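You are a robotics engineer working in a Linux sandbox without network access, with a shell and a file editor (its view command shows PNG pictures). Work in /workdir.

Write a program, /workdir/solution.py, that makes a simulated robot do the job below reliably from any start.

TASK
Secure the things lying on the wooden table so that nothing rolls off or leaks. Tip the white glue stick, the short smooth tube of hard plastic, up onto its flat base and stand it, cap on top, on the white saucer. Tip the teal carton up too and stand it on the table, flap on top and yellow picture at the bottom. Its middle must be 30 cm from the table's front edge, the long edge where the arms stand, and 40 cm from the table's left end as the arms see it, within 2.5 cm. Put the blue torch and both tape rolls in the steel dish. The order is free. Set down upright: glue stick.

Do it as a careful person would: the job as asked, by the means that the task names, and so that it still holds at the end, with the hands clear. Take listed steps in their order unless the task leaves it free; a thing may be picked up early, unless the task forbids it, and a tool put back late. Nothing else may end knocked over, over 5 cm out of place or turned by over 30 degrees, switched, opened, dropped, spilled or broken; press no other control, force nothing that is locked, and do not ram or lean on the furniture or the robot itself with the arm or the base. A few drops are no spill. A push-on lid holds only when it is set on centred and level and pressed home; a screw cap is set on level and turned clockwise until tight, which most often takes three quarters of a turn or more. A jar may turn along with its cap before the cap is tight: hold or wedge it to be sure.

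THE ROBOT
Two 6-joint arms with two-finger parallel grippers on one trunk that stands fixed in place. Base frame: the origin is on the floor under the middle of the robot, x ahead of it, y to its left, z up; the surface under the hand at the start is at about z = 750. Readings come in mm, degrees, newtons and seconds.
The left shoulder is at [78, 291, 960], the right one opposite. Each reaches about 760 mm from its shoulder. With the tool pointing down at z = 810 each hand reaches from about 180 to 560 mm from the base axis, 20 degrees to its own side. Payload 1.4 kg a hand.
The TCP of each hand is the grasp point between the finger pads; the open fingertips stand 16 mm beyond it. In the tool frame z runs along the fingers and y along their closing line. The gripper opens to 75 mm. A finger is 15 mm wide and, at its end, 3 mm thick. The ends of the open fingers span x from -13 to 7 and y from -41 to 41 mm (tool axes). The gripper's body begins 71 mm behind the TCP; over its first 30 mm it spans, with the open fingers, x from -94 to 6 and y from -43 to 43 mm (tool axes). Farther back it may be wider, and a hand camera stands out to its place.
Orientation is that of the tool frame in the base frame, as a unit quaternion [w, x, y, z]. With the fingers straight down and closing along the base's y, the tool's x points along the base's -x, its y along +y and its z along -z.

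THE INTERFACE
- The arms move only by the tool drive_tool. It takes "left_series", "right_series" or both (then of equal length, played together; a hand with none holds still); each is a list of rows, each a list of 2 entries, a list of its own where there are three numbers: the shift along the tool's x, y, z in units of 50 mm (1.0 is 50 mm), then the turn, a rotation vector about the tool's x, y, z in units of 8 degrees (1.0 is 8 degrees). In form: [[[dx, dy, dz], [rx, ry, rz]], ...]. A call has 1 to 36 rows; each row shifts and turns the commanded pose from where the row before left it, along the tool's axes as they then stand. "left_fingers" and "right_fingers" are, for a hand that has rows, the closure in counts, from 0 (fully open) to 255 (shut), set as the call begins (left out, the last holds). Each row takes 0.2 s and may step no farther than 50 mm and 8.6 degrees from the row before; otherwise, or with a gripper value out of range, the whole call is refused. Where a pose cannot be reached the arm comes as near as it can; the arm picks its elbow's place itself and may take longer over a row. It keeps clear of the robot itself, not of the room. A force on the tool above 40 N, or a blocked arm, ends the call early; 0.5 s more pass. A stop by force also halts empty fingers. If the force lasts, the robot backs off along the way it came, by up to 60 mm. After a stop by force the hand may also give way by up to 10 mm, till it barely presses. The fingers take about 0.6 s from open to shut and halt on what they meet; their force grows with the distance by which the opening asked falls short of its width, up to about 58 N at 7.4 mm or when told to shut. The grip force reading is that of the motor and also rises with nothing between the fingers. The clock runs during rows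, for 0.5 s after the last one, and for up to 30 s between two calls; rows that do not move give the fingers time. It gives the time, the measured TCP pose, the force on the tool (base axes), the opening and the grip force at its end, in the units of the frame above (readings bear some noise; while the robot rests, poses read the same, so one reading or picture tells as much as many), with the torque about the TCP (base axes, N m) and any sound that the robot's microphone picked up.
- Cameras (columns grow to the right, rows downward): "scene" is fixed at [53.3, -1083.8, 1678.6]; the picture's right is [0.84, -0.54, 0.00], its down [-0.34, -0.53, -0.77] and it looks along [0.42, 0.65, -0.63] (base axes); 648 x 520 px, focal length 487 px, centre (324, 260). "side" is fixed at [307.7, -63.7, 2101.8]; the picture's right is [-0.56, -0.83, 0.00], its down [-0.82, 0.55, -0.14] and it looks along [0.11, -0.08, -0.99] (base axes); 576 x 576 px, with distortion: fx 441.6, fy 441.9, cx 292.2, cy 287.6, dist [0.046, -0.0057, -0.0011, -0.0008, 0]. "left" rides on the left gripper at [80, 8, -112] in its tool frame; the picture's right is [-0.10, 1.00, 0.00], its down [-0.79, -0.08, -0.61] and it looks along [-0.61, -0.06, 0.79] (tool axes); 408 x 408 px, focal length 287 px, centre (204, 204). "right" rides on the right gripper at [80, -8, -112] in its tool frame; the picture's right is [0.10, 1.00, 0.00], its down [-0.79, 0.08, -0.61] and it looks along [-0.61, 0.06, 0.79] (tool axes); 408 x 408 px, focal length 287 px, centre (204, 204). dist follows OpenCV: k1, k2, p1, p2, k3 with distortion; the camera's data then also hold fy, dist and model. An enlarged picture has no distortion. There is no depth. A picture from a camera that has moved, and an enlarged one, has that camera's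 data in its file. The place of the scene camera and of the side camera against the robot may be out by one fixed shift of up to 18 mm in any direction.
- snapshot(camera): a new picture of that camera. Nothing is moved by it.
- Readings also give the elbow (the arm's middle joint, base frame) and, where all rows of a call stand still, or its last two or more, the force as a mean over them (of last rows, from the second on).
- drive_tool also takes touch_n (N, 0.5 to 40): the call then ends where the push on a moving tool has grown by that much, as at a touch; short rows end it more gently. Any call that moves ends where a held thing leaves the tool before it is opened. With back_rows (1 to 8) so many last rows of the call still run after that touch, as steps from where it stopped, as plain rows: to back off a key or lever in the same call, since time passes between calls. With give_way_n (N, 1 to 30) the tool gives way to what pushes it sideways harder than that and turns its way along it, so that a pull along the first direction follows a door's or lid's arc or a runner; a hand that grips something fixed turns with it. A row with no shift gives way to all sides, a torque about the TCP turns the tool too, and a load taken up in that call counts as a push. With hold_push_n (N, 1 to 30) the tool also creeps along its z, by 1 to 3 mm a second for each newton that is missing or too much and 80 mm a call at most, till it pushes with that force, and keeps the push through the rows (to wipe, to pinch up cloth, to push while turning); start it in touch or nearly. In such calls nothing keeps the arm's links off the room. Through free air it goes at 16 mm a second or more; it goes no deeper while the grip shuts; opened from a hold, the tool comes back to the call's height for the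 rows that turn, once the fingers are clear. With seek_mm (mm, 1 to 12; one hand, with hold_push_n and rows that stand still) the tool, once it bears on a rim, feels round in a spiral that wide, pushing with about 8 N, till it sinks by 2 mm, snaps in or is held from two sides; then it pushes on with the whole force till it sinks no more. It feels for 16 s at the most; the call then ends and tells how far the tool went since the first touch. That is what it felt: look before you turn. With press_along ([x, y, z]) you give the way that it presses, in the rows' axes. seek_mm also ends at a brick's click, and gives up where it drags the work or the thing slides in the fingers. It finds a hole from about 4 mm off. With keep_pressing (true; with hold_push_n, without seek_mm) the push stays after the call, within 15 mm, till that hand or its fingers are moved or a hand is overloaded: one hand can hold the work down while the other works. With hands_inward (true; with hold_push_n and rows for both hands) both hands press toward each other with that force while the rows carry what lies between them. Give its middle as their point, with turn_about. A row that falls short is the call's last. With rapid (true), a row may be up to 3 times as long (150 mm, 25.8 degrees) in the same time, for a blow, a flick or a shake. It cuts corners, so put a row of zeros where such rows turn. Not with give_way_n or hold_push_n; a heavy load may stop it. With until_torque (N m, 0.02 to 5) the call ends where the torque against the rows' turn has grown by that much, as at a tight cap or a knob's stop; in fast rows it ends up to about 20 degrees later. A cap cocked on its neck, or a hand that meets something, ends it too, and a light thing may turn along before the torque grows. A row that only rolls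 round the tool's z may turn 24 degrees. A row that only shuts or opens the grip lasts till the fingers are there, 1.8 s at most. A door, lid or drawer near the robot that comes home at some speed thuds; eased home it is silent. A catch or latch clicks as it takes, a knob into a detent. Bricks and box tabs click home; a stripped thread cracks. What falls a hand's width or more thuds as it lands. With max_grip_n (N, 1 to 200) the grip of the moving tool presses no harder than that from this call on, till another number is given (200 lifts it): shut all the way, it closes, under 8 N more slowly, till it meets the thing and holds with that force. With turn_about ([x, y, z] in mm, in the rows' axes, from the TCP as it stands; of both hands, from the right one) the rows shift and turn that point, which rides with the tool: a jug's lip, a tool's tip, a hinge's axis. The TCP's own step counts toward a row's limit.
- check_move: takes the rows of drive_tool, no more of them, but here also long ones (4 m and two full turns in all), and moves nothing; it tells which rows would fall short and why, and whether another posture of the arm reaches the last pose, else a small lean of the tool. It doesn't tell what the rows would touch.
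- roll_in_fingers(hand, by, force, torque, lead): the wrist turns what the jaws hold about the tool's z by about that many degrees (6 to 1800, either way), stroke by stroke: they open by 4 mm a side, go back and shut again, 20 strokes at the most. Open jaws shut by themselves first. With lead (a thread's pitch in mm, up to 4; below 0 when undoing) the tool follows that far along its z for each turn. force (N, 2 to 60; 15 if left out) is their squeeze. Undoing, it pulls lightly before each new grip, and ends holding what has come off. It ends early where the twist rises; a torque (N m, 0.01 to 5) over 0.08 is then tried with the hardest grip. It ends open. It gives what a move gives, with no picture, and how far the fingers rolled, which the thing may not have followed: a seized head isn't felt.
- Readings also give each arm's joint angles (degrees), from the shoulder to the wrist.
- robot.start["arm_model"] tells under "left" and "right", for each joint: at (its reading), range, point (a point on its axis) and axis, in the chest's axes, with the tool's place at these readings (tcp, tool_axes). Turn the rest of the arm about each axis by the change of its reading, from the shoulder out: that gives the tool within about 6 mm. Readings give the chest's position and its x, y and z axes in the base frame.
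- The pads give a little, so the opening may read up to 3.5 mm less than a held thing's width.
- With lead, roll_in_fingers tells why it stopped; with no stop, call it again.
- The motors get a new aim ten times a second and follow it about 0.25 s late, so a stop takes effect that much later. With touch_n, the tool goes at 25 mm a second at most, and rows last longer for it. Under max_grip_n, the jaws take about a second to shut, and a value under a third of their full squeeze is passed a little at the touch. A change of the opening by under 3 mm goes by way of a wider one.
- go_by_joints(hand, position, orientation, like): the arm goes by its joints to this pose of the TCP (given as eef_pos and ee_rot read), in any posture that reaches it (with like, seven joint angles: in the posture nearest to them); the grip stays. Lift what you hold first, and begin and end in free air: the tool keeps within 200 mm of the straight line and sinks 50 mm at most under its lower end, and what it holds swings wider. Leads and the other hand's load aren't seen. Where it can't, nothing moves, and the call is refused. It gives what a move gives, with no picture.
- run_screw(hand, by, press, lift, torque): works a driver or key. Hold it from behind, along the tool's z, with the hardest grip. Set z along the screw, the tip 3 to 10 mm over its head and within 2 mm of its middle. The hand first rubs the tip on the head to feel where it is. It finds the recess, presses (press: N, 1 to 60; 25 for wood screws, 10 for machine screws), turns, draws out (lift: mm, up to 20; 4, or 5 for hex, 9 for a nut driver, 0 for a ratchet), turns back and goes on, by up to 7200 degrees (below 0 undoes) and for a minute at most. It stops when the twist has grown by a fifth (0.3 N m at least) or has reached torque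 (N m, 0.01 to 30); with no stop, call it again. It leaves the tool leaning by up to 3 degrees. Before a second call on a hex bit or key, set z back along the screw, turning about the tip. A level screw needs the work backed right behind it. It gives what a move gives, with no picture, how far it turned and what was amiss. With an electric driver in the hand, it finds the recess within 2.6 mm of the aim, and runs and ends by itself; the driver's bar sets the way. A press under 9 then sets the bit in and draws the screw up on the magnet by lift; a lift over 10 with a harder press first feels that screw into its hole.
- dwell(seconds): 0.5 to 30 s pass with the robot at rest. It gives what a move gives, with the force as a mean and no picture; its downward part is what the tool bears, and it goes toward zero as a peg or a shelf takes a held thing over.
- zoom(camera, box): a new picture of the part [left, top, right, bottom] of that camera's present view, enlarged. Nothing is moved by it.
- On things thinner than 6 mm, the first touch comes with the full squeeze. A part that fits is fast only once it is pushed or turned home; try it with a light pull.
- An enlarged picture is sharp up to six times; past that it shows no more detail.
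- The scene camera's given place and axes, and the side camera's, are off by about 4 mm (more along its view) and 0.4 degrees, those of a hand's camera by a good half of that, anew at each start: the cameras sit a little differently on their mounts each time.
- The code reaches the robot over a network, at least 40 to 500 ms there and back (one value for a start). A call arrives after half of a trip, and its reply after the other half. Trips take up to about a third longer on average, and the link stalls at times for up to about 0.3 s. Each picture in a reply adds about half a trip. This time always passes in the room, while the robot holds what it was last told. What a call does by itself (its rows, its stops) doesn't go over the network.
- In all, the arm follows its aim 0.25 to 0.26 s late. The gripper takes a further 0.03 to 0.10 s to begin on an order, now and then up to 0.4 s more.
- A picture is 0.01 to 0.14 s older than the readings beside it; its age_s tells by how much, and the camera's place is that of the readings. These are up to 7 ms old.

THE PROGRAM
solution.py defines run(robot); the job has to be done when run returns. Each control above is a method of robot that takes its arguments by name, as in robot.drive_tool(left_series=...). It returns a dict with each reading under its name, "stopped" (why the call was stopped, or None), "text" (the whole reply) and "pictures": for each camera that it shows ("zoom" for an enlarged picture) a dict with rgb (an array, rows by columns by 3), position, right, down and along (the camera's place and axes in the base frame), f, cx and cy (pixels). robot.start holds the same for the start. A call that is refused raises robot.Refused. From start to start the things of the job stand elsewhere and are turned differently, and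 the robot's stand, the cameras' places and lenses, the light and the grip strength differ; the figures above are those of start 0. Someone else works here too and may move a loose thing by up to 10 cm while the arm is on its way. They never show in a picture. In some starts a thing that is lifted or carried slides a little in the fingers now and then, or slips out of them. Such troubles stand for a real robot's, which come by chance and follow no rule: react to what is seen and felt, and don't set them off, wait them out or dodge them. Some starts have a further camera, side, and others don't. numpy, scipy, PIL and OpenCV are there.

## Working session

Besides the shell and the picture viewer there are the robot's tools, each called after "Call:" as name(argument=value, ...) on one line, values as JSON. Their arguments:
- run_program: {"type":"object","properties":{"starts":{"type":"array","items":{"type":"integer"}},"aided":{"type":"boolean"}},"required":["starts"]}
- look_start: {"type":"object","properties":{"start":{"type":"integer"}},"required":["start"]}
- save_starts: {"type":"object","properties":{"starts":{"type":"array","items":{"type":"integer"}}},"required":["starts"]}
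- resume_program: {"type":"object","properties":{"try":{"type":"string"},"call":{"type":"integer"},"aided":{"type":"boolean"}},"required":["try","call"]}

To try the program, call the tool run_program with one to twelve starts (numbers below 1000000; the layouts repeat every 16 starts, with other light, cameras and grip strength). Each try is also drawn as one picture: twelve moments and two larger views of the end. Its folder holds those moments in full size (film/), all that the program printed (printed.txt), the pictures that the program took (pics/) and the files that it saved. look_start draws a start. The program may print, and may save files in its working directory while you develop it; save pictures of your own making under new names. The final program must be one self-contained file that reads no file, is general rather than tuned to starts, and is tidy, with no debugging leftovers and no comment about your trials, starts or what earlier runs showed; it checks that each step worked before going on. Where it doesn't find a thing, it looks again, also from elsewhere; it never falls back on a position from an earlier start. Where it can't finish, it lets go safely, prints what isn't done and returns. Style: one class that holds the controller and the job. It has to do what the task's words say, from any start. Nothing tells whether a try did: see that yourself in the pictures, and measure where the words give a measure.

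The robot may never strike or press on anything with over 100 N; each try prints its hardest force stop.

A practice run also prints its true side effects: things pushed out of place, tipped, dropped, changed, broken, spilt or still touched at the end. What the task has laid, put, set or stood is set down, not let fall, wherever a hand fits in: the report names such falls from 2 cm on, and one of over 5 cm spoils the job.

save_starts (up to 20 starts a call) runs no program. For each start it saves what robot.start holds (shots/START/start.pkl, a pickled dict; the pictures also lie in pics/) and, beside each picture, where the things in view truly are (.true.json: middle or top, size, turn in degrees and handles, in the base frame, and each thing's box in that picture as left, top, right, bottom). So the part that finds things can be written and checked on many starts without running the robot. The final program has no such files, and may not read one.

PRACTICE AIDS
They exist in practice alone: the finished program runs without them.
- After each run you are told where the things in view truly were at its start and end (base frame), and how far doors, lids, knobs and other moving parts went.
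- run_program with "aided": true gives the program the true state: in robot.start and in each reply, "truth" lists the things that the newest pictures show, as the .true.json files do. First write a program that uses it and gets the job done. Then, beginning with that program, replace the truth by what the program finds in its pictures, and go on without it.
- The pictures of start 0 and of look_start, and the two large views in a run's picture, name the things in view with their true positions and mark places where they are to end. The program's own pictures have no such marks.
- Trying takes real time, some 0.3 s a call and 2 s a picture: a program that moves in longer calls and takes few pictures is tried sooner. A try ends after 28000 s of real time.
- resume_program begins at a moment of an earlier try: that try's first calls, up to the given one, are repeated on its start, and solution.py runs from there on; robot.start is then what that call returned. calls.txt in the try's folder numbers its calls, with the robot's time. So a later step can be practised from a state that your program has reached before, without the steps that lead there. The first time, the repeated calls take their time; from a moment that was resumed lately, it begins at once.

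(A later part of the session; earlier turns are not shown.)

```bash
cd /workdir/runs/018_start104; grep -v "straight\|learn" dbg.txt | cut -c1-170 | tail -90; ls d*.jpg
```

```text
[51 t=152 cpu=42]   confirm scene dish [ 411.1 -328.8  750. ] d [0.1 0. ] 0.1 0.94
[51 t=152 cpu=42]   confirm scene saucer [569.2  45.9 750. ] d [-0.  -0.1] 0.0 1.0
[51 t=152 cpu=42]   confirm scene carton [398.5 -56.6 771. ] d [-0.1  0. ] 0.2 0.96
[51 t=152 cpu=42]   confirm scene torch [524.8 191.6 767. ] d [ 6.3 -2.3] 2.0 0.9
[51 t=152 cpu=43]   confirm scene glue stick [307.5  61.4 760. ] d [-0.1 -0. ] -0.1 0.99
[51 t=152 cpu=43]   confirm scene tape roll [319.6 -78.6 762.5] d [-0. -0.] 0.0 0.89
[51 t=152 cpu=43]   confirm scene tape roll [ 769.  -257.3  768. ] d [ 0.  -0.1] -0.0 0.91
[51 t=152 cpu=43] overview lost []
[51 t=152 cpu=44] torch l stop v0.86 lean 8>8 [378. 113. 767.]
[51 t=152 cpu=44]   fingers 75.0 -> 75.5 0.1
[53 t=165 cpu=45]   travel left [ 15.1  60.6  48.5  67.2  85.1 -37.5] miss [ 0.   0.  -0.2  0.2 -0.1  0.2]
[54 t=165 cpu=45]   confirm left torch [523.9 192.6 767. ] d [ 5.4 -1.3] 1.8 0.91
[55 t=167 cpu=45]   fingers 49.2 -> 49.1 0.0
[57 t=170 cpu=45]   settle [-2.   2.4  1.3] -> [ 0.  -1.6  0.4] [-0.2 -0.1 -0.2] calls 1 bias [ 0.1  0.4 -0.6  0.  -0.1 -0. ]
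[61 t=175 cpu=46]   close_in left None
[61 t=175 cpu=46]   settle [ 1.5 -0.8 -0.6] -> [ 1.5 -0.8 -0.6] [-0.2 -0.3 -0.1] calls 0 bias [ 0.1  0.4 -0.6  0.  -0.1 -0. ]
[62 t=177 cpu=46]   fingers 0.0 -> 28.8 27.5
[64 t=181 cpu=46]   settle [-2.6  1.2 -8.4] -> [-1.5 -0.7 -2.2] [ 0.1  0.5 -0.3] calls 1 bias [ 0.1 -0.4 -0.5  0.3  0.1 -0. ]
[65 t=184 cpu=46]   travel left [27.6 35.8 93.1 45.6 91.8 14.6] miss [-0.1 -0.1  0.1 -0.   0.1 -0.1]
[68 t=187 cpu=46]   settle [ 1.1 -1.   1.4] -> [-0.9  1.4 -0.5] [0.1 0.3 0.1] calls 1 bias [ 0.  -0.3 -0.4  0.4  0.1 -0. ]
[76 t=198 cpu=46]   close_in left -6.689680009826816
[78 t=200 cpu=47]   fingers 49.2 -> 48.9 0.0
[80 t=204 cpu=47]   fingers 75.0 -> 74.8 0.2
[81 t=208 cpu=47]   travel left [-10.  -5. 100.  80.  90.   0.] miss [ 0.4 -0.4  0.1  0.  -0.1  0.4]
[87 t=213 cpu=48]   confirm scene dish [ 411.  -328.8  750. ] d [0. 0.] 0.3 0.94
[87 t=213 cpu=48]   confirm scene saucer [569.2  45.9 750. ] d [-0.  -0.1] 0.0 1.0
[87 t=213 cpu=48]   confirm scene carton [398.6 -56.5 771. ] d [-0.  0.] 0.2 0.97
[87 t=213 cpu=48]   confirm scene torch [378.8 111.6 767. ] d [ 1.2 -1.6] 0.2 0.92
[87 t=213 cpu=48]   confirm scene glue stick [307.4  61.2 760. ] d [-0.2 -0.3] -0.3 0.98
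[87 t=213 cpu=48]   confirm scene tape roll [319.5 -78.6 762.5] d [-0. -0.] 0.0 0.89
[87 t=213 cpu=48]   confirm scene tape roll [ 769.  -257.2  768. ] d [ 0.  -0.1] 0.0 0.92
[87 t=213 cpu=48] overview lost []
[87 t=213 cpu=49] torch r goal v1.41 lean 13>13 [ 411. -341.  771.]
[87 t=213 cpu=49]   fingers 75.0 -> 75.1 0.2
[89 t=229 cpu=49]   travel right [  58.6   62.4   47.9   66.8  101.2 -106.4] miss [-0.  -0.4  0.2 -0.9 -0.1 -0.1]
[90 t=229 cpu=50]   confirm right torch [379.6 112.1 767. ] d [ 2.  -1.1] -0.3 0.85
[91 t=232 cpu=50]   fingers 49.2 -> 49.0 0.0
[94 t=236 cpu=50]   settle [-0.6 -1.4 -5.5] -> [ 0.  -0.6 -1.1] [-0.1  0.  -0.1] calls 2 bias [-0.1 -0.3  0.7 -0.2  0.1  0.1]
[99 t=242 cpu=50]   close_in left None
[100 t=244 cpu=50]   settle [ 0.7  1.5 -2.6] -> [-1.4  0.1  0.2] [-0.4  0.2  0.2] calls 1 bias [-0.  -0.5  0.6  0.2  0.2  0. ]
[101 t=246 cpu=50]   fingers 0.0 -> 28.3 27.6
[104 t=250 cpu=50]   settle [-1.9 -2.5 -7.9] -> [-0.5  1.4  1.3] [ 0.2 -0.2 -0.3] calls 2 bias [-0.  -1.   0.2 -0.3  0.2  0.1]
[105 t=257 cpu=50]   travel right [-4.7 44.2 82.6 67.8 90.9 -5.5] miss [ 0.2 -1.   0.4 -0.6 -0.1  0.3]
[106 t=257 cpu=51]   confirm right dish [ 409.7 -329.2  750. ] d [-1.2 -0.4] -1.0 0.91
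[108 t=261 cpu=51]   settle [ 2.  -0.2  2.6] -> [ 1.   0.7 -0.1] [-0.1 -0.4  0.4] calls 1 bias [-0.  -0.4 -0.2  0.2  0.1  0. ]
[114 t=269 cpu=51]   close_in left 2.8183902209739244
[116 t=272 cpu=51]   fingers 37.2 -> 37.6 0.1
[118 t=276 cpu=51]   fingers 75.0 -> 74.9 0.1
[119 t=278 cpu=51]   travel right [-3.6 25.2 85.8 70.5 89.5 -3.4] miss [ 0.2 -0.   0.7 -0.3  0.   0.2]
[120 t=278 cpu=52]   confirm right dish [ 410.8 -329.1  750. ] d [-0.1 -0.3] -1.2 0.81
[120 t=278 cpu=52]   confirm right torch [ 409.6 -338.3  771. ] d [-0.4  3. ] -0.5 0.72
[120 t=278 cpu=54]   search right torch [ 409.7 -338.3  771. ] 0.72
[121 t=283 cpu=54]   travel right [-10.  -5. 100.  80.  90.   0.] miss [ 0.7 -0.3  0.  -0.   0.3  0.4]
[127 t=288 cpu=55]   confirm scene dish [ 411.8 -329.1  750. ] d [ 1. -0.] 0.9 0.98
[127 t=288 cpu=55]   confirm scene saucer [569.2  45.9 750. ] d [-0.  -0.1] 0.0 1.0
[127 t=288 cpu=55]   confirm scene carton [398.7 -56.4 771. ] d [0.1 0.2] 0.3 0.99
[127 t=288 cpu=55]   confirm scene glue stick [307.5  61.3 760. ] d [-0.1 -0.1] 0.0 0.99
[127 t=288 cpu=55]   confirm scene tape roll [319.6 -78.6 762.5] d [-0. -0.] 0.0 0.9
[127 t=288 cpu=55]   confirm scene tape roll [ 769.  -257.2  768. ] d [ 0.  -0.1] 0.0 0.91
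[127 t=288 cpu=55]   search scene torch [ 314.5 -357.4  767. ] 0.09
[127 t=288 cpu=55] overview lost []
[127 t=288 cpu=58] tape  r goal v1.32 lean 5>5 [ 382. -305.  769.]
[127 t=288 cpu=58]   fingers 75.0 -> 74.9 0.1
[129 t=302 cpu=58]   travel right [ 39.7  29.5 102.9  43.7  89.7   9.9] miss [ 0.   0.1  0.5 -0.2 -0.1  0. ]
[130 t=302 cpu=59]   confirm right tape roll [320.2 -77.1 762.5] d [0.6 1.5] 0.0 1.0
[131 t=304 cpu=59]   fingers 55.1 -> 55.1 0.0
[132 t=306 cpu=59]   settle [-0.  -0.5 -1.8] -> [-0.  -0.5 -1.8] [-0.1  0.   0. ] calls 0 bias [0. 0. 0. 0. 0. 0.]
[136 t=311 cpu=59]   close_in left None
[136 t=311 cpu=59]   settle [ 0.5 -0.4  0.1] -> [ 0.5 -0.4  0.1] [ 0.1 -0.1 -0.2] calls 0 bias [0. 0. 0. 0. 0. 0.]
[137 t=313 cpu=59]   fingers 0.0 -> 35.2 15.3
[138 t=315 cpu=59]   settle [-0.4 -0.6 -2.1] -> [-0.4 -0.6 -2.1] [-0.   0.1  0.1] calls 0 bias [0. 0. 0. 0. 0. 0.]
[139 t=321 cpu=59]   travel right [ -5.   20.7 114.8  45.5  94.5  85.3] miss [-0.1  0.2  0.1  0.   0.1 -0.2]
[140 t=321 cpu=60]   confirm right dish [ 411.7 -328.4  750. ] d [0.8 0.7] 1.1 0.95
[142 t=325 cpu=60]   settle [ 0.8 -0.  -2.1] -> [-1.2 -0.3 -0.1] [0.  0.2 0.2] calls 1 bias [-0.  -0.3  0.1  0.1  0.  -0.1]
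[149 t=334 cpu=60]   close_in left -1.3685324584308773
[151 t=337 cpu=60]   fingers 43.1 -> 43.5 0.0
[153 t=340 cpu=60]   fingers 75.0 -> 74.9 0.0
[154 t=345 cpu=60]   travel right [-3.6 25.1 85.9 70.5 89.5 -3.3] miss [-0.  -0.1  0.4 -0.2 -0.   0. ]
[155 t=345 cpu=61]   confirm right dish [ 410.6 -326.5  750. ] d [-0.2  2.6] 0.6 0.83
[155 t=345 cpu=61]   confirm right torch [ 409.  -335.4  771. ] d [-0.6  0.3] -1.3 0.75
[155 t=345 cpu=61]   confirm right tape roll [ 385.5 -302.7  766.5] d [ 3.5 -0.4] -0.0 0.93
[156 t=349 cpu=61]   travel right [-10.  -5. 100.  80.  90.   0.] miss [ 0.1  0.4 -0.6  0.1  0.   0.1]
[162 t=354 cpu=62]   confirm scene dish [ 411.3 -327.4  750. ] d [ 0.6 -0.9] -0.7 0.98
[162 t=354 cpu=62]   confirm scene saucer [569.2  45.9 750. ] d [-0. -0.] 0.0 1.0
[162 t=354 cpu=62]   confirm scene carton [398.6 -56.6 771. ] d [ 0. -0.] 0.0 0.96
[162 t=354 cpu=63]   confirm scene glue stick [307.5  61.3 760. ] d [-0.  -0.1] 0.0 0.99
[162 t=354 cpu=63]   confirm scene tape roll [ 769.  -257.1  768. ] d [ 0. -0.] 0.0 0.91
[162 t=354 cpu=63]   search scene torch None 0.0
[162 t=354 cpu=63]   search scene tape roll [ 268.8 -258.6  762.5] 0.85
[162 t=354 cpu=64] overview lost []
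d01_scene.jpg
d02_left.jpg
d03_left.jpg
d04_scene.jpg
d05_left.jpg
d06_scene.jpg
d07_right.jpg
d08_right.jpg
d09_right.jpg
d10_right.jpg
d11_scene.jpg
d12_right.jpg
d13_right.jpg
d14_right.jpg
d15_right.jpg
d16_right.jpg
d17_scene.jpg
```

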